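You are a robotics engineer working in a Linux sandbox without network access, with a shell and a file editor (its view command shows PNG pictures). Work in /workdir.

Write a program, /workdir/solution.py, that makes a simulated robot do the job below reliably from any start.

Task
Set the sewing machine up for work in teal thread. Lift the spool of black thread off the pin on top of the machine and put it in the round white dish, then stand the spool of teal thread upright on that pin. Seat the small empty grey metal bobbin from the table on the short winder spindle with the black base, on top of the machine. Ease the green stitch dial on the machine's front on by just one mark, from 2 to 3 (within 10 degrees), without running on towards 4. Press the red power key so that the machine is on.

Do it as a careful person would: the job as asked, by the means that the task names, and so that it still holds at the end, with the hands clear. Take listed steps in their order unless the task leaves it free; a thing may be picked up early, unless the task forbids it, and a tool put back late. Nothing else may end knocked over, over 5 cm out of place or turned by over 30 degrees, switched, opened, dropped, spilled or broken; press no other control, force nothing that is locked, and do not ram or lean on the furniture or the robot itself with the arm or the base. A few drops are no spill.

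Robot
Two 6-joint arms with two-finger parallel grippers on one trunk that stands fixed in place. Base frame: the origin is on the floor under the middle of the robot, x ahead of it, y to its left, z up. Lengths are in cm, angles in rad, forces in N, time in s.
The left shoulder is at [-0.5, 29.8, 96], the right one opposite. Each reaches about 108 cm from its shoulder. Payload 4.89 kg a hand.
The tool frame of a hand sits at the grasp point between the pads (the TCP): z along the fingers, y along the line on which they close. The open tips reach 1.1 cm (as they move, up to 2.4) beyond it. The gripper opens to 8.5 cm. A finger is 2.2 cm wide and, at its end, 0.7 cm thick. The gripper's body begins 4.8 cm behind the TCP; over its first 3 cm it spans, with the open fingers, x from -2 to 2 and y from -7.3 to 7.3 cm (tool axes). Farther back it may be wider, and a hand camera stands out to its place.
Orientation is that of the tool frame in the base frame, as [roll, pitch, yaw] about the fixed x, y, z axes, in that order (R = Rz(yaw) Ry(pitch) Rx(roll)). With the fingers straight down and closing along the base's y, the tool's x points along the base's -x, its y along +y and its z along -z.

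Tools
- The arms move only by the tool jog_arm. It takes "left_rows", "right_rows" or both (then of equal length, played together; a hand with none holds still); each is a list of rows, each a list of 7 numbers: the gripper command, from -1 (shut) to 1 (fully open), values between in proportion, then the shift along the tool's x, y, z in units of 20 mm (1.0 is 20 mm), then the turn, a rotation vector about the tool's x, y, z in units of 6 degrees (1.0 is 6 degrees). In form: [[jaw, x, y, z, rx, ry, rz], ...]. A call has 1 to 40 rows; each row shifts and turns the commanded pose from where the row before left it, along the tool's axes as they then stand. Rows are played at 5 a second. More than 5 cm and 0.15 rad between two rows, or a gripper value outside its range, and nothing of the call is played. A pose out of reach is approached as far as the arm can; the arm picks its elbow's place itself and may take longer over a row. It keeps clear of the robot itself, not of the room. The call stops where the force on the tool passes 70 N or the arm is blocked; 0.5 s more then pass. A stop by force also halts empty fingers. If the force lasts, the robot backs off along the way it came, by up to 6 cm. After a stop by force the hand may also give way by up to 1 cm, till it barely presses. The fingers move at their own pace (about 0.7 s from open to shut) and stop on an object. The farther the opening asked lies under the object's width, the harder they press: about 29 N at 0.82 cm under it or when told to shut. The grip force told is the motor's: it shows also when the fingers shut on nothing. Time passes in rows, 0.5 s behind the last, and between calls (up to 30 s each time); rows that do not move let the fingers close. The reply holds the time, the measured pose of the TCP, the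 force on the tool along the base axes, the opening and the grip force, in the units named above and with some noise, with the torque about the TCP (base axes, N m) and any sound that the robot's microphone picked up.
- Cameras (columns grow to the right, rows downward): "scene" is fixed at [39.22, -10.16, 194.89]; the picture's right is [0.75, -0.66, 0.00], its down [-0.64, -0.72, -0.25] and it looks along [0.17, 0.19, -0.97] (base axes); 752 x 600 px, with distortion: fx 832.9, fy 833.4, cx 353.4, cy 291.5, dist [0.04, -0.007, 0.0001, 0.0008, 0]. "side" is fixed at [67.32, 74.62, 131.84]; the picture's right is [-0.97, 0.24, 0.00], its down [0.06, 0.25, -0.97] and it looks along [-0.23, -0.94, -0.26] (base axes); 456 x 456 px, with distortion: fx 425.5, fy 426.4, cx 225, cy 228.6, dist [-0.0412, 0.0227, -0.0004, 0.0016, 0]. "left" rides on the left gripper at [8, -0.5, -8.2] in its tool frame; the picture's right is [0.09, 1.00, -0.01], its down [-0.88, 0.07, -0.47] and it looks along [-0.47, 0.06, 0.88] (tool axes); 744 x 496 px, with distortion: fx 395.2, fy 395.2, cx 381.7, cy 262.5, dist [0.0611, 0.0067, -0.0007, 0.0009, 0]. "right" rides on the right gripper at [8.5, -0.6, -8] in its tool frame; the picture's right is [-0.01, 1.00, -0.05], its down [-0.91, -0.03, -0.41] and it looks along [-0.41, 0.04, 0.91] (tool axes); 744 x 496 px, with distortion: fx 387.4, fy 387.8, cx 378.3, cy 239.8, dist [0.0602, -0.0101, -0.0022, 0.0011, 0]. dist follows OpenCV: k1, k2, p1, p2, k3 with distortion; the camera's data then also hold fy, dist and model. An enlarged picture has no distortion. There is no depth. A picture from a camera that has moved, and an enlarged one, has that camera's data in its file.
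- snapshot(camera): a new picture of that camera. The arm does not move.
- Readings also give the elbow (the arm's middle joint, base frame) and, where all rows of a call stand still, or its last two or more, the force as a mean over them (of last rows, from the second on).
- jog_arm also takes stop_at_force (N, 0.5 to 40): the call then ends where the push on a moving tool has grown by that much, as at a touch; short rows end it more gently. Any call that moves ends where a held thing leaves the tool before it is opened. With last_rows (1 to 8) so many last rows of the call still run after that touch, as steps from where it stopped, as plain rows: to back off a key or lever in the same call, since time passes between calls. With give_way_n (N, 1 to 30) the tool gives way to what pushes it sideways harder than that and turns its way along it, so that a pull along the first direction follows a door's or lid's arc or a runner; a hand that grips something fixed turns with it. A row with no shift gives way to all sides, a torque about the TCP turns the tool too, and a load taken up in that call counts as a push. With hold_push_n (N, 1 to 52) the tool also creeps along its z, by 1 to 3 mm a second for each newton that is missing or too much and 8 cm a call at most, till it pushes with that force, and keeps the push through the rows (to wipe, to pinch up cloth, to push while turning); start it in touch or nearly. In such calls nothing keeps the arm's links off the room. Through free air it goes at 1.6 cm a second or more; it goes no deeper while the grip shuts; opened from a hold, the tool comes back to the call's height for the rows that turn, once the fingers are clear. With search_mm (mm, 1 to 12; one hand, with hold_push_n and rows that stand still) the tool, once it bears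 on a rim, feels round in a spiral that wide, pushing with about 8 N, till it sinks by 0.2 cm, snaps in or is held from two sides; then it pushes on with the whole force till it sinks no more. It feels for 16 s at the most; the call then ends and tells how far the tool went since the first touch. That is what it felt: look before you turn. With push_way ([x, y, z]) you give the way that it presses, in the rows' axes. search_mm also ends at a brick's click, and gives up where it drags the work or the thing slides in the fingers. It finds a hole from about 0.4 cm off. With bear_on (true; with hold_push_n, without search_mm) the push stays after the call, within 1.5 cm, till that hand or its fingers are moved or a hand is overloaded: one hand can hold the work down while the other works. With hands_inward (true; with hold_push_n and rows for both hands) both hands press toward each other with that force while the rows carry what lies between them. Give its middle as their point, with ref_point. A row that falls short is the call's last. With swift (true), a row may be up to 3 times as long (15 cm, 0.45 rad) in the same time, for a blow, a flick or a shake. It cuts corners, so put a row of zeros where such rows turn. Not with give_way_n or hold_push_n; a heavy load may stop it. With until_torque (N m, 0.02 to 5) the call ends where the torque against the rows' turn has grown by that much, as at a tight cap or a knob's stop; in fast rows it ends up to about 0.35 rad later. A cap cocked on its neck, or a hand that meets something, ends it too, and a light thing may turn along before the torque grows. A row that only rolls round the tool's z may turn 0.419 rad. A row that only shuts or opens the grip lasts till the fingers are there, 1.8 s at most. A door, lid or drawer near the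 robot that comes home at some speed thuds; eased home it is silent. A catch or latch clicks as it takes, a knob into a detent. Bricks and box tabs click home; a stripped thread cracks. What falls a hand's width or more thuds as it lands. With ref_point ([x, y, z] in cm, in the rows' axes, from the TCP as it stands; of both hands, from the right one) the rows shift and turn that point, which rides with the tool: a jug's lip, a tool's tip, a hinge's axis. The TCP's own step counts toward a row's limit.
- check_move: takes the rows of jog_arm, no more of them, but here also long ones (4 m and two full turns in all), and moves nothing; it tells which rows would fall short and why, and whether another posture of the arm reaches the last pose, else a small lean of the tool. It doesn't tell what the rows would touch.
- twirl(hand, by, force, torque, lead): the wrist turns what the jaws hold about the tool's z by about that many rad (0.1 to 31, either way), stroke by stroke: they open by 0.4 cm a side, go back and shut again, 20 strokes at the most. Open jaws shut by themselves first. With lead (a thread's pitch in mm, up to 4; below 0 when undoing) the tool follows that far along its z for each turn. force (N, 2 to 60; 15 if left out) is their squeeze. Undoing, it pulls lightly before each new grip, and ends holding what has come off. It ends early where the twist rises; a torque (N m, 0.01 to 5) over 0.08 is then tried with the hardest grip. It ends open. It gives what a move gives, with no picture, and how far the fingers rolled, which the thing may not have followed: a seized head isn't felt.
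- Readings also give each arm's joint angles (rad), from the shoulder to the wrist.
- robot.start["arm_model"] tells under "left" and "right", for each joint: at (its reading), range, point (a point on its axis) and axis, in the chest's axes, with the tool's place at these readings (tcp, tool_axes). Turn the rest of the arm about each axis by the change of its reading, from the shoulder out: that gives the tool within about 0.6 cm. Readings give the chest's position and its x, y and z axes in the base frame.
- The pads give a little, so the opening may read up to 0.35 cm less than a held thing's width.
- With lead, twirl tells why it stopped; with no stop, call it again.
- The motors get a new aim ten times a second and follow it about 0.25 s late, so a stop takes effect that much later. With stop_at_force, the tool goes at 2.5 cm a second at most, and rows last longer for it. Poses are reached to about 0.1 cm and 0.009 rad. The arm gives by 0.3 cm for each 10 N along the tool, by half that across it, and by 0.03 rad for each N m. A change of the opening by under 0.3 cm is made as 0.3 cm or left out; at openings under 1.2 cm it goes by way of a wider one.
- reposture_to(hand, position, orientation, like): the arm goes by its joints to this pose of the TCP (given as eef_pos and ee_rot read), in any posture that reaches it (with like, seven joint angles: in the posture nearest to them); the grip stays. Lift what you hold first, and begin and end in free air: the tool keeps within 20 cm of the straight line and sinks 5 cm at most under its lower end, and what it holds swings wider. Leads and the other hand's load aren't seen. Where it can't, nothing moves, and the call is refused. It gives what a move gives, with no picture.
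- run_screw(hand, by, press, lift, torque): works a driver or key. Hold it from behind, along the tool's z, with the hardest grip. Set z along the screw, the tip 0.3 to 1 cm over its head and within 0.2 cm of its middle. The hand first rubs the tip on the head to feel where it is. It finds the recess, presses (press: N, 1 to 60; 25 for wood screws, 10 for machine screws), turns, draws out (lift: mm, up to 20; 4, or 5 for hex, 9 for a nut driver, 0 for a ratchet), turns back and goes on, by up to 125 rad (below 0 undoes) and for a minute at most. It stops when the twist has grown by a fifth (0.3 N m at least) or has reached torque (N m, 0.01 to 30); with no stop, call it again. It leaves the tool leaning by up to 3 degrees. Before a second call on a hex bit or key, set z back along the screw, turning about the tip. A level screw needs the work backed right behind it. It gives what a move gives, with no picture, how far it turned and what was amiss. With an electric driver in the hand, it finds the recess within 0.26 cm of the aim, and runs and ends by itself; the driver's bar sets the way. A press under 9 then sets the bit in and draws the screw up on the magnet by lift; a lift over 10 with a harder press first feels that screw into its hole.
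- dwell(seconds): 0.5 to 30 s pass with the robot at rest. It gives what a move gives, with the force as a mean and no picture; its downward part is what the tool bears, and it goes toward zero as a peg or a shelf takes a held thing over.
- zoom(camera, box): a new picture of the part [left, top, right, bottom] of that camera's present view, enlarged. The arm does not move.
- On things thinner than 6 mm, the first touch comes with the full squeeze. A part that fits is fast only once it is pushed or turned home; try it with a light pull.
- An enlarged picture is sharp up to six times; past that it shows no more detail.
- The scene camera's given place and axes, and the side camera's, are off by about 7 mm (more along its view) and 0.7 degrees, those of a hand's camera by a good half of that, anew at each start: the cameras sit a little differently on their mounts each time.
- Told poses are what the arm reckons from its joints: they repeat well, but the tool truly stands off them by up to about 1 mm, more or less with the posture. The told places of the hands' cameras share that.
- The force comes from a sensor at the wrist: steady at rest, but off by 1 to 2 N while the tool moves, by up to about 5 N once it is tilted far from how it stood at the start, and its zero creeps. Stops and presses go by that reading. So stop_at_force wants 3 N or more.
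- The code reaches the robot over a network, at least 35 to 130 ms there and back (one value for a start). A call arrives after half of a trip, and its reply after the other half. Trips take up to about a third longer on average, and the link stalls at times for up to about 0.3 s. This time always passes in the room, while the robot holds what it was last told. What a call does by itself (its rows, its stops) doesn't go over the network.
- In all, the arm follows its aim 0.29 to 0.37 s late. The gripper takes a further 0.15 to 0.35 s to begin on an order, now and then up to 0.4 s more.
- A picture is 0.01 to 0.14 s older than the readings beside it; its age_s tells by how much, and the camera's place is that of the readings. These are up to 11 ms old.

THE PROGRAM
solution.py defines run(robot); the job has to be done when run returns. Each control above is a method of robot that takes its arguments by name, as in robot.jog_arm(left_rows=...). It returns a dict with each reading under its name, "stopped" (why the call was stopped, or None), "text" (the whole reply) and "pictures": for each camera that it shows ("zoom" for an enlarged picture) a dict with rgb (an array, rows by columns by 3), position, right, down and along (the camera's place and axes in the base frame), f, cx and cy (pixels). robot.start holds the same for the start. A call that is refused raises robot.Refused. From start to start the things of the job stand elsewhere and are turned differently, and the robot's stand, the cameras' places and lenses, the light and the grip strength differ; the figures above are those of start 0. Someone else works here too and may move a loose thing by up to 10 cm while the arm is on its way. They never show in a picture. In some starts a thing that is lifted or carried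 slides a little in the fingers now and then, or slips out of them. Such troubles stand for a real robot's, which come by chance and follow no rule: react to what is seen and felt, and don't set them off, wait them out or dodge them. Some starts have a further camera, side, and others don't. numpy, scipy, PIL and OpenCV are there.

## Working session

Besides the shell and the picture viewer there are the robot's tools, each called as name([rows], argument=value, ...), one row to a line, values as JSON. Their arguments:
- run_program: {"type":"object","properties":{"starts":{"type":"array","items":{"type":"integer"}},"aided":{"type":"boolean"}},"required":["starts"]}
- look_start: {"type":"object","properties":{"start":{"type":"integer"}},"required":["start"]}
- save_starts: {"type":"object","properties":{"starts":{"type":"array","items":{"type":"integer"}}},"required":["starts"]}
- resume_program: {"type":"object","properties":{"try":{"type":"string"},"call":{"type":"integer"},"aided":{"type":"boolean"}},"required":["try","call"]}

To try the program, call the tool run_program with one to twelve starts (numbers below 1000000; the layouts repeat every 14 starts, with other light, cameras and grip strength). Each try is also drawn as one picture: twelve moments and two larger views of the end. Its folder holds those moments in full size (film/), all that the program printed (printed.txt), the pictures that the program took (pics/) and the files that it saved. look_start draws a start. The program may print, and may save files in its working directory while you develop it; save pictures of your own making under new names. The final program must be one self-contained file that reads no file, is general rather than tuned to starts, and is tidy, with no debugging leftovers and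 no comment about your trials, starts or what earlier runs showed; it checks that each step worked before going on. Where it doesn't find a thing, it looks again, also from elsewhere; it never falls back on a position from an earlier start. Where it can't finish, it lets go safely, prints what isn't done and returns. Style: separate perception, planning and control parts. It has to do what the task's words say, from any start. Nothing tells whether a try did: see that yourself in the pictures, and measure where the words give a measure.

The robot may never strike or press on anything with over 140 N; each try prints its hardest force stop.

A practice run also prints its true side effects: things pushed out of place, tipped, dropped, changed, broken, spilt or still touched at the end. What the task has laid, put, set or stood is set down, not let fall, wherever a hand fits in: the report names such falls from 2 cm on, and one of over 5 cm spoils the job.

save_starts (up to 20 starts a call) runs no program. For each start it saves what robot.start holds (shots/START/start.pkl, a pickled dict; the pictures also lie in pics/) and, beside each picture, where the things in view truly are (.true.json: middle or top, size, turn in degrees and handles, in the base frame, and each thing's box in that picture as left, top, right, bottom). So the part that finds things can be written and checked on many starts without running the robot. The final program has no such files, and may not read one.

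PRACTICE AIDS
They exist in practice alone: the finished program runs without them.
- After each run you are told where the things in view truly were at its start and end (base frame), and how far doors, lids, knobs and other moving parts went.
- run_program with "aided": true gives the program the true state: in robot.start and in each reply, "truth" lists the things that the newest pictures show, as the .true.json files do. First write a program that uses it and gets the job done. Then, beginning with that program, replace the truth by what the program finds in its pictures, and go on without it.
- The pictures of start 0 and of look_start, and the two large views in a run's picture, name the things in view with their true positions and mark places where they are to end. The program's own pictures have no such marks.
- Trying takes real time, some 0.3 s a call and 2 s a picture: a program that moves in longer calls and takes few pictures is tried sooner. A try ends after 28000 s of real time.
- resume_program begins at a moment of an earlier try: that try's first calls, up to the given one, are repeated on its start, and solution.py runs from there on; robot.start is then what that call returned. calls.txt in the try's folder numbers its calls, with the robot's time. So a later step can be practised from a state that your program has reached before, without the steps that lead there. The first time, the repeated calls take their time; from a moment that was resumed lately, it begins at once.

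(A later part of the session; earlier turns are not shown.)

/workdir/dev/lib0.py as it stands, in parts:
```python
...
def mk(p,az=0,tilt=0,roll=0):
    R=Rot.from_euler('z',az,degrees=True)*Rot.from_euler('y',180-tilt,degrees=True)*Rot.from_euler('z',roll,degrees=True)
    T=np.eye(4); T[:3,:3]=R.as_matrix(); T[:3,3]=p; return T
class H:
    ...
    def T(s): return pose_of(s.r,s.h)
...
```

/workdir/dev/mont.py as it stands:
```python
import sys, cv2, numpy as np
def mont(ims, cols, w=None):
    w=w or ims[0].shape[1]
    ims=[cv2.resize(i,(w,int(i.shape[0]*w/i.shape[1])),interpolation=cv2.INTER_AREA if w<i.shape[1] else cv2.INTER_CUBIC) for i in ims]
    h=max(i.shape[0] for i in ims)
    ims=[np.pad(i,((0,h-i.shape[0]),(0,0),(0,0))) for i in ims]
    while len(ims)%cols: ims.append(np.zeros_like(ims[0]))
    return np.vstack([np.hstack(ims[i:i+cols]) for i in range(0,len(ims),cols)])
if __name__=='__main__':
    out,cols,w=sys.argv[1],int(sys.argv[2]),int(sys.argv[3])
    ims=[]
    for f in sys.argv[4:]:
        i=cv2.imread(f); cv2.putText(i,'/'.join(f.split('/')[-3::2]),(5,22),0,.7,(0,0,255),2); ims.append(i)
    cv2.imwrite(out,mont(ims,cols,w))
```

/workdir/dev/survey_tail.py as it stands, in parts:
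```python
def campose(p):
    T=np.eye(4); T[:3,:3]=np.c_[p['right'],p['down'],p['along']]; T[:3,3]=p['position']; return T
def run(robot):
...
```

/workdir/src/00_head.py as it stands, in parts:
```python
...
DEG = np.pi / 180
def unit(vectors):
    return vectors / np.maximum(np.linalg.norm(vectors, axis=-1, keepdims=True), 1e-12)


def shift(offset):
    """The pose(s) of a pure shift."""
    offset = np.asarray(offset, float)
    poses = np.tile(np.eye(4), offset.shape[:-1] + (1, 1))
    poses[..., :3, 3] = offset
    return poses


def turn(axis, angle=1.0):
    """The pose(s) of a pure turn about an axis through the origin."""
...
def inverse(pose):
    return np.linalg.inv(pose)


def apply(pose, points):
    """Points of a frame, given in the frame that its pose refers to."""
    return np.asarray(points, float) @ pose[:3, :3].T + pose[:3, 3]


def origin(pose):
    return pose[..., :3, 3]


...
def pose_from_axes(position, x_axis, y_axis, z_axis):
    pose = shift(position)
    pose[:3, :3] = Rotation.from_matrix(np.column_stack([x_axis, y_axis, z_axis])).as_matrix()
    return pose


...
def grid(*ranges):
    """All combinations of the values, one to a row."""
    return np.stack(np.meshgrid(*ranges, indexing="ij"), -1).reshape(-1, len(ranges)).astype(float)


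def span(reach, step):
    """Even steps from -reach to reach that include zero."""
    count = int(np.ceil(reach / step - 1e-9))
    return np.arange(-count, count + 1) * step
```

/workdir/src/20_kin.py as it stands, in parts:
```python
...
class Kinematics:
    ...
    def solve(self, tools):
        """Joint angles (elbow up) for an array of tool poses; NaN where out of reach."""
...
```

```bash
cd /workdir && cat > src/10_view.py <<'E'
# =============================================================================
# Perception: pictures, and fitting known shapes to their edges
# =============================================================================

Drum = namedtuple("Drum", "radius low high")  # a cylinder about the z axis
Box = namedtuple("Box", "low high")           # two opposite corners


def slab_crossing(start, way, low, high):
    """Where the lines start + t * way enter and leave the range from low to high."""
    way = np.where(abs(way) < 1e-9, 1e-9, way)
    first, second = (low - start) / way, (high - start) / way
    return np.minimum(first, second), np.maximum(first, second)


def hidden_by_drum(points, eye, drum, skin=0.012):
    way = eye - points
    enter, leave = slab_crossing(points[:, 2], way[:, 2], drum.low + skin, drum.high - skin)
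    length = np.maximum(np.sum(way[:, :2] ** 2, 1), 1e-12)
    nearest = -np.sum(points[:, :2] * way[:, :2], 1) / length
    outside = (np.sum(points[:, :2] ** 2, 1) - (drum.radius - skin) ** 2) / length
    half = np.sqrt(np.maximum(nearest ** 2 - outside, 0))
    return np.minimum(leave, nearest + half) > np.maximum(np.maximum(enter, nearest - half), 0)


def hidden_by_box(points, eye, box):
    enter, leave = slab_crossing(points, eye - points, np.array(box.low), np.array(box.high))
    return np.minimum(leave.min(1), 1) > np.maximum(enter.max(1), 0)


@dataclass(frozen=True)
class Shape:
    """A turned part: drums on a common z axis, a hole through them, and straight edges."""
    drums: tuple
    bore: float = 0.0
    lines: tuple = ()

    @property
    def radius(self):
        return max(drum.radius for drum in self.drums)

    @property
    def low(self):
        return min(drum.low for drum in self.drums)

    @property
    def high(self):
        return max(drum.high for drum in self.drums)

    def outline(self, eye):
        """Points on the edges that show from an eye, and the edges' directions there."""
        spacing = self.radius / 10
        rims = [(drum.radius, z) for drum in self.drums for z in {drum.low, drum.high}]
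        rims += [(self.bore, z) for z in {self.low, self.high} if self.bore]
        lines = [np.array(line, float) for line in self.lines]
        distance, bearing = np.hypot(*eye[:2]), np.arctan2(eye[1], eye[0])
        for drum, side in itertools.product(self.drums, (-1, 1)):
            if distance > drum.radius:
                angle = bearing + side * np.arccos(drum.radius / distance)
                foot = drum.radius * (np.cos(angle) * X + np.sin(angle) * Y)
                lines.append(np.array([foot + drum.low * Z, foot + drum.high * Z]))
        points, ways = [], []
        for radius, z in rims:
            count = max(32, int(2 * np.pi * radius / spacing))
            angles = np.linspace(0, 2 * np.pi, count, endpoint=False)[:, None]
            spokes = np.cos(angles) * X + np.sin(angles) * Y
            points.append(radius * spokes + z * Z)
            ways.append(np.cross(Z, spokes))
        for start, end in lines:
            count = int(np.linalg.norm(np.cross(end - start, unit(eye - start))) / spacing)
            points.append(start + (np.arange(count)[:, None] + 0.5) / max(count, 1) * (end - start))
            ways.append(np.tile(unit(end - start), (count, 1)))
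        points, ways = np.vstack(points), np.vstack(ways)
        shown = ~np.any([hidden_by_drum(points, eye, drum) for drum in self.drums], 0)
        return points[shown], ways[shown]


def camera_pose(picture):
    return pose_from_axes(*(picture[key] for key in ("position", "right", "down", "along")))


def sample(image, pixels):
    """An image's values at pixel places of any array shape; zero outside the image."""
    flat = np.clip(pixels, -1e4, 1e4).reshape(-1, 2).astype(np.float32)
    padded = np.pad(flat, ((0, 1024 - len(flat) % 1024), (0, 0))).reshape(-1, 1024, 2)
    values = cv2.remap(image, padded, None, cv2.INTER_LINEAR).reshape((-1,) + image.shape[2:])
    return values[:len(flat)].reshape(pixels.shape[:-1] + image.shape[2:])


def blur(image, sigma):
    return cv2.GaussianBlur(np.asarray(image, np.float32), (0, 0), sigma)


class View:
    """A picture with the pose of its camera. Screens are (pose, box) pairs that hide things."""

    def __init__(self, picture, correction=np.eye(4), screens=()):
        self.rgb = np.asarray(picture["rgb"], np.float32)
        self.size = np.array(self.rgb.shape[1::-1])
        self.pose = camera_pose(picture) @ correction
        self.from_base = inverse(self.pose)
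        self.focal = np.array([picture["f"], picture.get("fy", picture["f"])], float)
        self.centre = np.array([picture["cx"], picture["cy"]], float)
        self.distortion = np.array(picture.get("dist", np.zeros(5)), float)
        self.screens = screens
        self.fields = {}

    @property
    def eye(self):
        return origin(self.pose)

    def project(self, points):
        local = apply(self.from_base, points)
        x, y = np.moveaxis(np.clip(local[..., :2] / np.maximum(local[..., 2:], 1e-3), -9, 9), -1, 0)
        k1, k2, p1, p2, k3 = self.distortion
        square = np.minimum(x * x + y * y, 2.0)
        radial = 1 + square * (k1 + square * (k2 + square * k3))
        bent = [x * radial + 2 * p1 * x * y + p2 * (square + 2 * x * x),
                y * radial + p1 * (square + 2 * y * y) + 2 * p2 * x * y]
        return np.stack(bent, -1) * self.focal + self.centre

    def scale(self, point):
        """Pixels to a cm at a point."""
        return self.focal[0] / max(apply(self.from_base, point)[2], 1.0)

    def shows(self, points):
        pixels = self.project(points)
        shown = np.all((pixels > 2) & (pixels < self.size - 3), -1)
        for pose, box in self.screens:
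            into = inverse(pose)
            shown &= ~hidden_by_box(apply(into, points), apply(into, self.eye), box)
        return shown

    def colours(self, points):
        return sample(self.smooth, self.project(points))

    @cached_property
    def smooth(self):
        return blur(self.rgb, 1.0)

    @cached_property
    def slopes(self):
        return [cv2.Sobel(self.smooth, cv2.CV_32F, dx, 1 - dx, scale=1 / 8) for dx in (1, 0)]

    @cached_property
    def grain(self):
        """The slope from which on an edge stands out of the picture's noise."""
        across, down = self.slopes
        steepness = np.sqrt(np.mean(across ** 2 + down ** 2, 2))
        return max(0.6, 3.0 * float(np.percentile(steepness, 35)))

    @cached_property
    def edges(self):
        """Thin edges as vectors at twice their normal's angle, so that their sign drops out."""
        across, down = self.slopes
        doubled = np.dstack([np.mean(across ** 2 - down ** 2, 2), np.mean(2 * across * down, 2)])
        power = np.linalg.norm(doubled, axis=2)
        angle = np.arctan2(doubled[..., 1], doubled[..., 0]) / 2
        normals = np.dstack([np.cos(angle), np.sin(angle)])
        pixels = np.dstack(np.meshgrid(*map(np.arange, self.size)))
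        crest = (power >= sample(power, pixels + normals)) & (power > sample(power, pixels - normals))
        return doubled * (crest * power / (power ** 2 + self.grain ** 4))[..., None]

    def edge_field(self, width):
        """The edges spread over a width in pixels, 1 on a clear edge."""
        sigma = 2 ** (round(2 * np.log2(max(width, 0.8))) / 2)
        if sigma not in self.fields:
            self.fields[sigma] = blur(self.edges, sigma) * float(np.sqrt(2 * np.pi) * sigma)
        return self.fields[sigma]

    def trace(self, shape, pose):
        """A shape's edge points (in its frame), their normals in the picture, and which show."""
        points, ways = shape.outline(apply(inverse(pose), self.eye))
        placed = apply(pose, points)
        along = unit(self.project(apply(pose, points + 0.01 * ways)) - self.project(placed))
        return points, along[:, ::-1] * (1, -1), self.shows(placed)

    def nearest_edges(self, pixels, normals, reach):
        """How far along each normal the likeliest edge lies (pixels); NaN where there is none."""
        steps = span(reach + 1, 0.5)
        places = pixels[:, None] + steps[:, None] * normals[:, None]
        across, down = (sample(slope, places) for slope in self.slopes)
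        outward = across * normals[:, :1, None] + down * normals[:, 1:, None]
        steep = np.sqrt(np.mean(outward ** 2, 2))
        square_on = steep ** 2 > 0.75 * np.mean(across ** 2 + down ** 2, 2)
        before, at, after = steep[:, :-2], steep[:, 1:-1], steep[:, 2:]
        peak = (at >= before) & (at > after) & (at > self.grain) & square_on[:, 1:-1]
        offsets = steps[1:-1] + 0.25 * peak * (after - before) / np.maximum(2 * at - before - after, 1e-6)
        merit = (peak & (abs(offsets) <= reach)) * at / (at + 2 * self.grain)
        merit = merit * np.exp(-(offsets / reach) ** 2)
        rows, best = np.arange(len(pixels)), merit.argmax(1)
        return np.where(merit[rows, best] > 0, offsets[rows, best], np.nan)


def search(view, shape, poses, offsets, step, keep=1):
    """Of the poses, each shifted by the offsets, the few whose outlines lie best on edges."""
    found = []
    for pose in poses:
        points, normals, shown = view.trace(shape, pose)
        field = view.edge_field(0.6 * step * view.scale(origin(pose)))
        x, y = normals[shown].T
        pixels = view.project(apply(pose, points[shown]) + offsets[:, None])
        agreement = np.sum(sample(field, pixels) * np.column_stack([x * x - y * y, 2 * x * y]), 2)
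        scores = np.clip(agreement, -0.2, 1).sum(1) / max(shown.sum(), 0.6 * len(shown))
        for _ in range(keep):
            best = scores.argmax()
            found.append((scores[best], shift(offsets[best]) @ pose))
            scores[np.linalg.norm(offsets - offsets[best], axis=1) < 2.5 * step] = -1
    found.sort(key=lambda entry: -entry[0])
    return [pose for _, pose in found[:keep]]


Fit = namedtuple("Fit", "pose quality")


def refine(view, shape, place, spread, reach):
    """Fit a shape to the edges within reach of its outline.

    place(values) gives the shape's pose, and spread tells how far each value may
    stray from zero. The quality is the part of the outline that ends on an edge.
    """
    spread = np.asarray(spread, float)
    values = np.zeros(len(spread))
    scale = view.scale(origin(place(values)))
    close = max(0.022 * shape.radius, 1.1 / scale)

    def match(width):
        pose = place(values)
        points, normals, shown = view.trace(shape, pose)
        pixels = view.project(apply(pose, points))
        offsets = view.nearest_edges(pixels, normals, width * scale)
        met = shown & np.isfinite(offsets)
        targets = np.sum(pixels * normals, 1) + offsets
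        return points[met], normals[met], targets[met], met.sum() / max(shown.sum(), 0.6 * len(met))

    def misses(trial):
        return (np.sum(view.project(apply(place(trial), points)) * normals, 1) - targets) / scale

    for width in np.geomspace(max(reach, 2 * close), 1.5 * close, 5):
        points, normals, targets, _ = match(width)
        for _ in range(3):
            miss = misses(values)
            slopes = np.column_stack([(misses(values + step) - miss) / 1e-4
                                      for step in 1e-4 * np.eye(len(values))])
            weighted = slopes.T / (1 + (3 * miss / width) ** 2) / width ** 2
            values -= np.linalg.solve(weighted @ slopes + np.diag(spread ** -2),
                                      weighted @ miss + values / spread ** 2)
    return Fit(place(values), match(close)[3])


def best_fit(fits):
    return max(fits, key=lambda fit: fit.quality, default=Fit(np.eye(4), 0.0))


def locate(view, shape, pose, reach, spread=1.0):
    """Find a shape of known orientation within reach of a pose; its size gives its distance."""
    step = shape.radius / 10
    ray = unit(origin(pose) - view.eye)
    across = unit(np.cross(view.pose[:3, 1], ray))
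    offsets = grid(span(reach, step), span(reach, step)) @ np.array([across, np.cross(ray, across)])
    depths = [shift(depth * ray) @ pose for depth in span(reach, min(reach, 1.5))]
    return best_fit(refine(view, shape, lambda values: shift(values) @ start, [spread] * 3, 2 * step)
                    for start in search(view, shape, depths, offsets, step, keep=3))


E
cat > dev/common.py <<'E'
import sys, json, glob, pickle, os, time
sys.path.insert(0,'/workdir/dev')
from mont import mont
for _f in sorted(glob.glob('/workdir/src/*.py')): exec(compile(open(_f).read(),_f,'exec'))
np.set_printoptions(precision=3,suppress=True,linewidth=220)
def load(path):
    p=json.load(open(path.replace('.png','.json'))); p={k:(np.array(v) if isinstance(v,list) else v) for k,v in p.items()}; p['rgb']=cv2.imread(path)[:,:,::-1].copy(); return p
def draw(view,items,up=1,crop=None,text=None):
    im=cv2.resize(view.rgb[:,:,::-1].astype(np.uint8),None,fx=up,fy=up,interpolation=cv2.INTER_CUBIC)
    for shape,pose in items:
        pts,_,shown=view.trace(shape,pose)
        for u in (view.project(apply(pose,pts[shown]))+.5)*up-.5: cv2.circle(im,tuple(int(round(x*16)) for x in u),16,(0,0,255),-1,cv2.LINE_AA,4)
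    if crop is not None:
        c=(view.project(origin(items[0][1]))+.5)*up; r=int(crop*view.scale(origin(items[0][1]))*up)
        im=cv2.resize(cv2.getRectSubPix(im,(2*r,2*r),tuple(map(float,np.clip(c,0,np.array(im.shape[1::-1])-1)))),(400,400),interpolation=cv2.INTER_AREA)
    if text: cv2.putText(im,text,(4,20),0,.65,(255,255,255),4); cv2.putText(im,text,(4,20),0,.65,(200,0,0),2)
    return im
def grid_rect(view,T,a,b,ra,rb,res=30,gamma=1,g=2,o=(0,0,0)):
    A,B=np.meshgrid(np.arange(ra[0],ra[1],1/res),np.arange(rb[0],rb[1],1/res))
    im=sample(view.rgb,view.project(apply(T,np.array(o)+A[...,None]*a+B[...,None]*b)))[:,:,::-1]; im=np.ascontiguousarray(((im/255.)**gamma*255).astype(np.uint8))
    ov=im.copy()
    for t in np.arange(np.ceil(ra[0]/g)*g,ra[1],g):
        x=int(round((t-ra[0])*res)); cv2.line(ov,(x,0),(x,9999),(0,120,255),1); [cv2.putText(i,'%g'%round(t,2),(x+2,12),0,.45,(0,0,255),1) for i in(im,ov)]
    for t in np.arange(np.ceil(rb[0]/g)*g,rb[1],g):
        y=int(round((t-rb[0])*res)); cv2.line(ov,(0,y),(9999,y),(0,120,255),1); [cv2.putText(i,'%g'%round(t,2),(2,y-2),0,.45,(0,0,255),1) for i in(im,ov)]
    return cv2.addWeighted(im,.6,ov,.4,0)
E
ls runs/006_start0/pics/*.png | xargs -n1 basename | tr '\n' ' '
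cat > dev/t1.py <<'E'
from common import *
from scipy.optimize import least_squares
P='runs/006_start0/pics/'
zs=sorted(glob.glob(P+'*zoom.png'))
WINDER=Shape((Drum(1.19,-.4,0),))
SPOOL=Shape((Drum(1.54,-2.5,-2.2),Drum(1.42,-2.2,2.2),Drum(1.54,2.2,2.5)),bore=.4)
obs=[];ims=[]
for i,f in enumerate(zs[:12]):
    v=View(load(f)); t=time.time()
    sh,p=((WINDER,[68.2,-4.7,107.2]),(SPOOL,[71.3,3.1,109.9]))[i%2]
    fit=locate(v,sh,shift(p),1.5); print(f[-12:],origin(fit.pose),round(fit.quality,2),round(v.grain,2),round(time.time()-t,2))
    ims.append(draw(v,[(sh,fit.pose)],crop=(1.8,3.2)[i%2])); obs.append((i%2,v.pose,apply(v.from_base,origin(fit.pose))))
cv2.imwrite('dev/m1.png',mont(ims,4))
E
python3 dev/t1.py
```

```text
000_left.png 000_right.png 000_scene.png 000_side.png 004_right.png 005_zoom.png 006_right.png 007_zoom.png 013_right.png 014_zoom.png 015_right.png 016_zoom.png 022_right.png 023_zoom.png 024_right.png 025_zoom.png 031_right.png 032_zoom.png 033_right.png 034_zoom.png 040_right.png 041_zoom.png 042_right.png 043_zoom.png 049_right.png 050_zoom.png 051_right.png 052_zoom.png 058_right.png 060_right.png 063_right.png 065_right.png 066_zoom.png 069_right.png 070_zoom.png 072_right.png 073_zoom.png 076_right.png 078_right.png 079_zoom.png 082_right.png 083_zoom.png 085_right.png 086_zoom.png 089_right.png 090_zoom.png 092_right.png 093_zoom.png 096_right.png 097_zoom.png 005_zoom.png [ 68.445  -4.741 107.011] 0.91 1.51 0.14
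007_zoom.png [ 71.498   3.035 109.737] 0.69 1.54 0.14
014_zoom.png [ 68.385  -4.571 107.099] 0.87 1.35 0.1
016_zoom.png [ 71.462   3.207 109.782] 0.89 1.42 0.14
023_zoom.png [ 68.159  -4.533 107.085] 0.87 0.87 0.1
025_zoom.png [ 71.248   3.246 109.771] 0.91 1.49 0.14
032_zoom.png [ 68.38   -4.905 106.962] 0.95 1.41 0.11
034_zoom.png [ 71.418   2.899 109.744] 0.81 1.65 0.14
041_zoom.png [ 68.198  -4.929 106.966] 0.98 1.11 0.1
043_zoom.png [ 71.269   2.869 109.764] 1.0 1.32 0.1
050_zoom.png [ 68.325  -4.608 106.971] 0.98 1.24 0.1
052_zoom.png [ 71.387   3.148 109.707] 0.91 1.63 0.14
```

View /workdir/dev/m1.png

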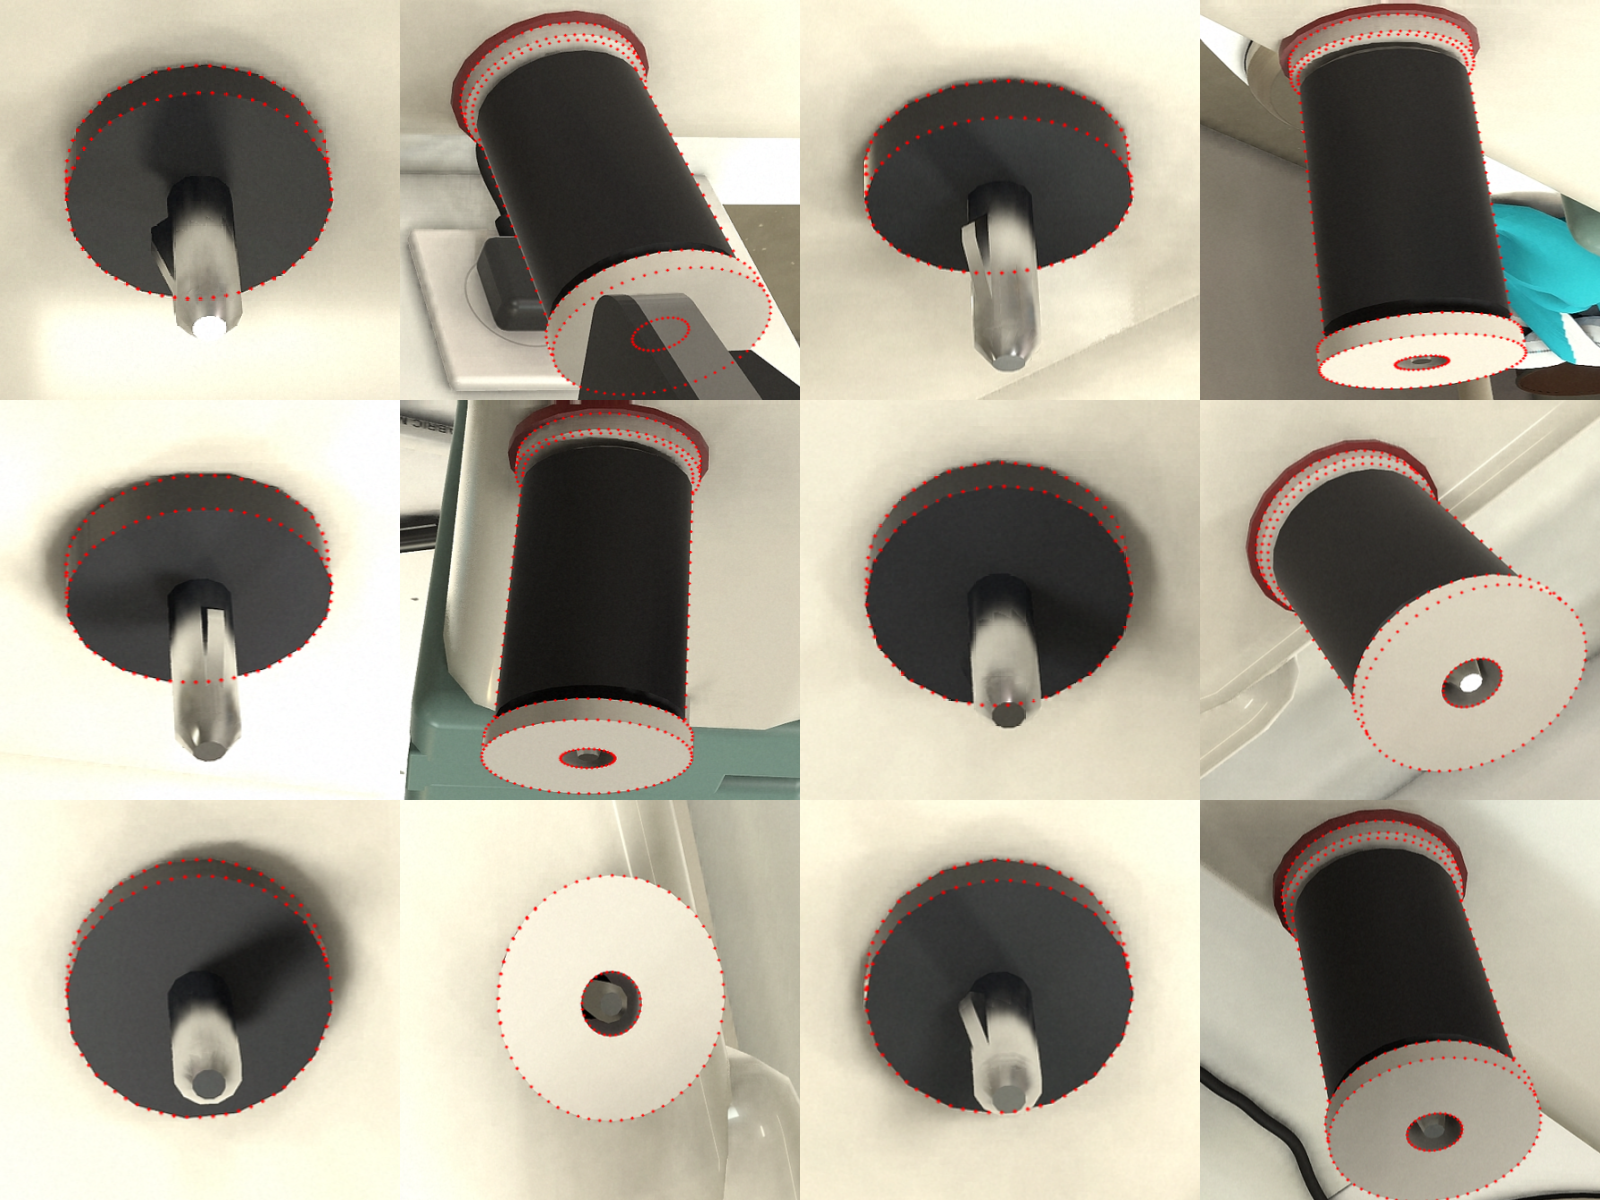

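```bash
cd /workdir && cat > dev/t2.py <<'E'
from common import *
from scipy.optimize import least_squares, minimize
P='runs/006_start0/pics/'; P3='runs/003_start0/pics/'; P2='runs/002_start0/pics/'
zs=sorted(glob.glob(P+'*zoom.png'))
def cost(v,sh,pose):
    pose=refine(v,sh,lambda x:shift(x)@pose,[1]*3,.06).pose
    pts,n,shown=v.trace(sh,pose); sc=v.scale(origin(pose)); o=v.nearest_edges(v.project(apply(pose,pts)),n,.08*sc)[shown]/sc
    o=o[np.isfinite(o)]; return np.mean(np.log1p((o/.015)**2))
def fitdims(mk,d,views,poses,steps=(.04,.02,.01,.005)):
    d=np.array(d,float); f=lambda d:np.mean([cost(v,mk(*d),p) for v,p in zip(views,poses)]); c=f(d)
    for st in steps:
        for i in range(len(d)):
            for sg in(1,-1):
                while True:
                    e=d.copy(); e[i]+=sg*st; ce=f(e)
                    if ce<c: d,c=e,ce
                    else: break
    return d,c
mkw=lambda h:Shape((Drum(1.185,-h,0),))
mks=lambda h,t,r,b:Shape((Drum(1.54,-h,-h+t),Drum(r,-h+t,h-t),Drum(1.54,h-t,h)),bore=b)
mkb=lambda h,t,r,b:Shape((Drum(1.02,-h,-h+t),Drum(r,-h+t,h-t),Drum(1.02,h-t,h)),bore=b)
def go(mk,d,files,p):
    vs=[View(load(f)) for f in files]; ps=[locate(v,mk(*d),shift(p),1.2).pose for v in vs]
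    d,c=fitdims(mk,d,vs,ps); print(d,c)
    return [(v,refine(v,mk(*d),lambda x:shift(x)@q,[1]*3,.06)) for v,q in zip(vs,ps)]
G=[go(mkw,[.4],zs[0:12:2]+[P2+'018_zoom.png',P3+'065_zoom.png'],[68.2,-4.7,107.2]),
   go(mks,[2.5,.3,1.39,.4],zs[1:12:2],[71.3,3.1,109.9]),
   go(mks,[2.5,.3,1.39,.4],[P+'093_zoom.png',P+'097_zoom.png',P2+'005_zoom.png'],[49.3,-18.1,82.3]),
   go(mkb,[.575,.1,.42,.31],[P+'086_zoom.png',P+'090_zoom.png',P2+'011_zoom.png',P3+'054_zoom.png'],[54.3,9.1,80.35])]
def res(x):
    C=shift(x[:3])@turn(x[3:6]); out=[]
    for k,g in enumerate(G):
        for v,fit in g:
            l=apply(v.from_base,origin(fit.pose)); e=apply(inverse(v.pose@C),x[6+4*k:9+4*k])-l*x[9+4*k]
            r=unit(l); out.append(e-.6*r*(e@r))
    return np.ravel(out)
x0=np.r_[np.zeros(6),np.ravel([np.r_[origin(g[0][1].pose),1] for g in G])]
r=least_squares(res,x0); print(r.x[:3],r.x[3:6]/DEG); print(r.x[6:].reshape(-1,4)); print(res(r.x).reshape(-1,3).T); print([round(f.quality,2) for g in G for v,f in g])
cov=np.linalg.inv(r.jac.T@r.jac)*np.mean(r.fun**2); print(np.sqrt(np.diag(cov)))
pickle.dump(shift(r.x[:3])@turn(r.x[3:6]),open('dev/corr0.pkl','wb'))
E
time python3 dev/t2.py
```

```text
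[0.43] 0.29261676527669334
[2.495 0.3   1.41  0.41 ] 0.3283588688980241
[2.5  0.3  1.41 0.41] 0.3834372900030591
[0.575 0.125 0.43  0.31 ] 0.16525589336174773
[ 0.184 -0.105 -0.213] [-0.127 -0.562  0.704]
[[ 68.215  -4.759 107.189   0.999]
 [ 71.417   2.964 109.881   1.001]
 [ 49.237 -18.159  82.254   1.001]
 [ 54.273   9.035  80.383   1.002]]
[[ 0.006 -0.013  0.008  0.004 -0.01  -0.001  0.011 -0.01   0.008 -0.006  0.016  0.007 -0.003 -0.008 -0.016 -0.003  0.013  0.002  0.001 -0.005  0.   ]
 [-0.008 -0.013 -0.011  0.003 -0.004  0.002  0.019  0.005 -0.003 -0.012  0.     0.008 -0.004  0.011  0.006  0.004 -0.009  0.009 -0.004  0.006 -0.01 ]
 [-0.01  -0.015  0.029 -0.019  0.006  0.002  0.024 -0.017  0.001 -0.001 -0.003 -0.002  0.007 -0.001  0.001  0.004 -0.007  0.007  0.011 -0.018 -0.001]]
[np.float64(0.91), np.float64(0.89), np.float64(0.9), np.float64(0.94), np.float64(0.99), np.float64(0.98), np.float64(0.92), np.float64(0.88), np.float64(0.69), np.float64(0.88), np.float64(0.89), np.float64(0.82), np.float64(1.0), np.float64(0.91), np.float64(0.89), np.float64(0.86), np.float64(0.93), np.float64(0.98), np.float64(0.98), np.float64(0.92), np.float64(0.92)]
[0.03  0.027 0.038 0.001 0.001 0.003 0.005 0.005 0.021 0.002 0.023 0.018 0.021 0.002 0.009 0.007 0.027 0.002 0.011 0.007 0.027 0.002]
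real	0m11.532s
user	0m11.191s
sys	0m0.577s
```

```bash
cd /workdir && cat > dev/t3.py <<'E'
from common import *
P='runs/006_start0/pics/'; P3='runs/003_start0/pics/'; P2='runs/002_start0/pics/'
C=pickle.load(open('dev/corr0.pkl','rb')); M=shift([68.215,-4.759,107.189])@turn(Z,-4.4*DEG)
boxes=[((-8.5,-6.5,-27.4),(8.5,32.5,-20.1)),((-6.3,-6.3,-20.1),(6.3,5.3,-.45)),((-4.6,5.3,-8.5),(4.6,20.5,0)),((-5.2,20.5,-14),(5.2,29.5,.5)),((-3.6,-9,-9.9),(4.2,-6.3,-2))]
def wire(v):
    im=v.rgb[:,:,::-1].astype(np.uint8).copy(); im=cv2.resize(im,None,fx=1.25,fy=1.25)
    for lo,hi in boxes:
        c=grid(*zip(lo,hi))
        for i,j in itertools.combinations(range(8),2):
            if (c[i]!=c[j]).sum()==1:
                pts=apply(M,np.linspace(c[i],c[j],30)); pts=pts[v.shows(pts)]
                if len(pts): cv2.polylines(im,[(v.project(pts)*1.25*16).astype(np.int32)],False,(0,0,255),1,cv2.LINE_AA,4)
    return im
cv2.imwrite('dev/m1.png',mont([wire(View(load(P+n+'_right.png'),C)) for n in('058','060','063','076')],2))
ims=[]
def facing(v,p):
    d=v.eye-p; return shift(p)@turn(Z,np.arctan2(d[1],d[0]))
v=View(load(P3+'016_zoom.png'),C); ims.append(grid_rect(v,facing(v,apply(M,[2.5,8,.17])),Y,Z,(-3,3),(-1.2,5.4),80,g=.5))
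v=View(load(P2+'018_zoom.png'),C); ims.append(grid_rect(v,facing(v,origin(M)),Y,Z,(-1.5,1.5),(-1,2.3),160,g=.25))
v=View(load(P+'079_zoom.png'),C); ims.append(grid_rect(v,shift([46.5,1.05,79.77+3.6]),X,Y,(-8,8),(-8.8,8.8),30,g=1))
v=View(load(P+'083_zoom.png'),C); ims.append(grid_rect(v,shift([46.5,1.05,79.77+3.6]),X,Y,(-8,8),(-8.8,8.8),30,g=1))
for f in (P2+'027_zoom.png',P+'066_zoom.png',P+'073_zoom.png',P3+'095_zoom.png'):
    v=View(load(f),C); ims.append(grid_rect(v,M@shift([-8.3,-.2,-6.635])@turn(X,-30*DEG),Y,Z,(-3,3),(-3.3,3.3),80,g=.5))
cv2.imwrite('dev/m2.png',mont(ims,4))
E
python3 dev/t3.py
```

```text
(no output)
```

View /workdir/dev/m1.png

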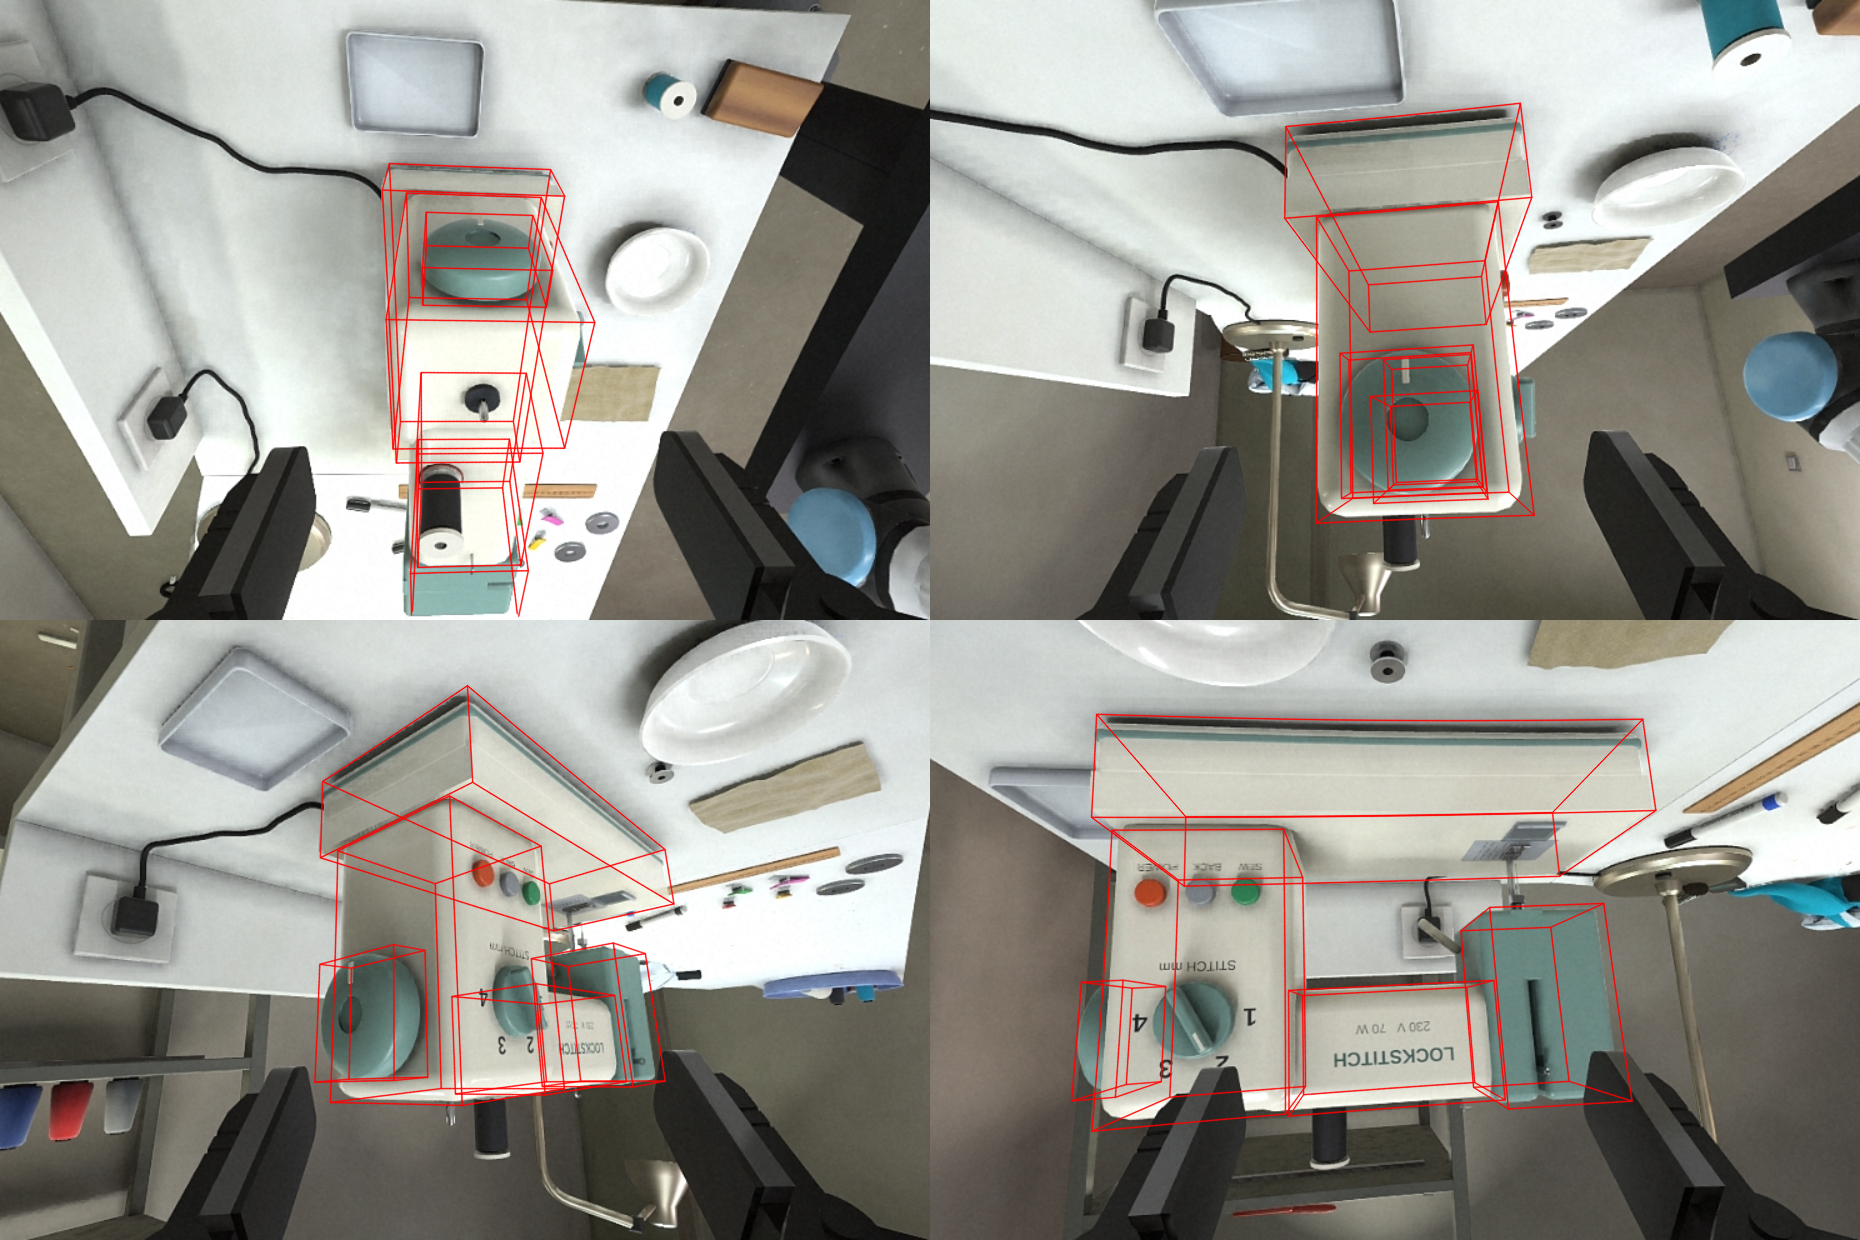

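View /workdir/dev/m2.png

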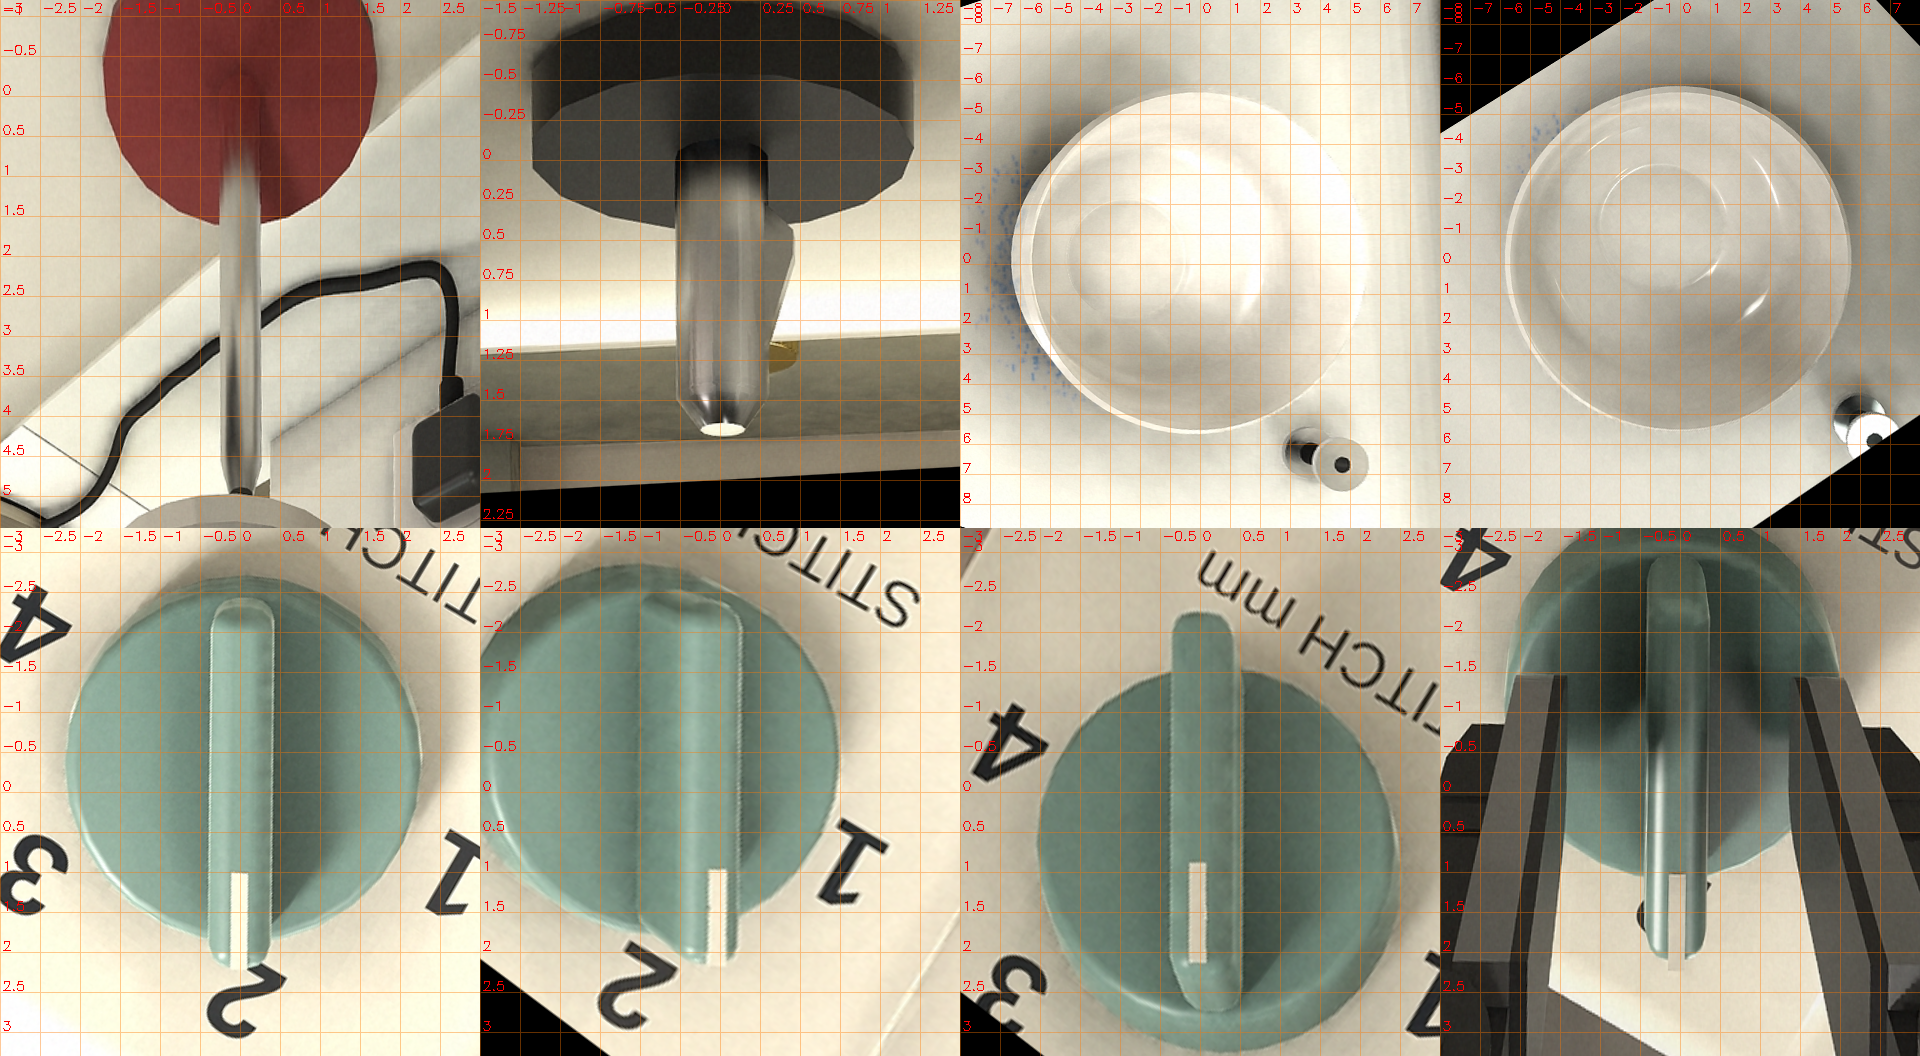

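```bash
cd /workdir && cat > dev/t4.py <<'E'
from common import *
P='runs/006_start0/pics/'; P3='runs/003_start0/pics/'; P2='runs/002_start0/pics/'
C=pickle.load(open('dev/corr0.pkl','rb')); M=shift([68.215,-4.759,107.189])@turn(Z,-4.45*DEG)
def cost(v,sh,pose,w):
    pts,n,shown=v.trace(sh,pose); sc=v.scale(origin(pose)); o=v.nearest_edges(v.project(apply(pose,pts)),n,w*sc)[shown]/sc
    o[~np.isfinite(o)]=w*.6; return np.mean(np.log1p((o/(w/5))**2))
def fitdims(mk,d,views):
    d=np.array(d,float)
    for st,w in((.08,.3),(.04,.2),(.04,.15),(.02,.1),(.02,.1),(.01,.1),(.005,.08)):
        f=lambda d:np.mean([cost(v,*mk(*d),w) for v in views]); c=f(d)
        for i in range(len(d)):
            for sg in(1,-1):
                while True:
                    e=d.copy(); e[i]+=sg*st; ce=f(e)
                    if ce<c: d,c=e,ce
                    else: break
    print(d,c); return d
F=turn(Y,-90*DEG)
ims=[]
def go(mk,d,files,crop):
    vs=[View(load(f),C) for f in files]; d=fitdims(mk,d,vs)
    for v in vs: ims.append(draw(v,[mk(*d)],up=2,crop=crop))
go(lambda y,z,r,h:(Shape((Drum(r,0.05,h),)),M@shift([-6.3,y,z])@F),[-.2,-6.63,2.3,1.2],[P2+'027_zoom.png',P+'066_zoom.png',P+'070_zoom.png',P+'073_zoom.png'],3.2)
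go(lambda y,z,t,w,a:(Shape((Drum(2.27,0.05,1.1),),lines=[((1,s*w,t),(2.2,s*w,t)) for s in(1,-1)]*6+[((x,-.2,t),(x,.2,t)) for x in(1,2.2)]*20),M@shift([-6.3,y,z])@F@turn(Z,a*10*DEG)),[-.2,-6.63,2.1,.1,3],[P2+'027_zoom.png',P+'066_zoom.png',P+'070_zoom.png',P+'073_zoom.png'],3.2)
go(lambda y,z,r,h:(Shape((Drum(r,0,h),)),M@shift([-6.3,y,z])@F),[-3.3,-15.23,.9,.65],[P+'066_zoom.png',P+'070_zoom.png',P+'073_zoom.png'],1.6)
go(lambda x,y,r:(Shape((Drum(r,-.15,0),)),M@shift([x,y,.17])),[2.5,8,1.7],[P3+'016_zoom.png',P3+'039_right.png'],2.6)
go(lambda x,y,z,r,w:(Shape((Drum(r,0,0),),bore=r-w),shift([x,y,79.77+z])),[46.5,1.05,3.5,5.8,.2],[P+'079_zoom.png',P+'083_zoom.png',P2+'008_zoom.png'],7)
cv2.imwrite('dev/m1.png',mont(ims,4))
E
python3 dev/t4.py
```

```text
[-0.305 -6.705  2.385  0.72 ] 1.3126279833051677
[-0.28  -6.665  2.02   0.125  3.   ] 1.3480862142252297
[ -3.33  -15.27    0.92    0.585] 0.8674559820242213
[2.495 8.02  1.68 ] 0.7470005624197892
[46.615  1.055  3.24   5.8    0.2  ] 1.432567225331028
```

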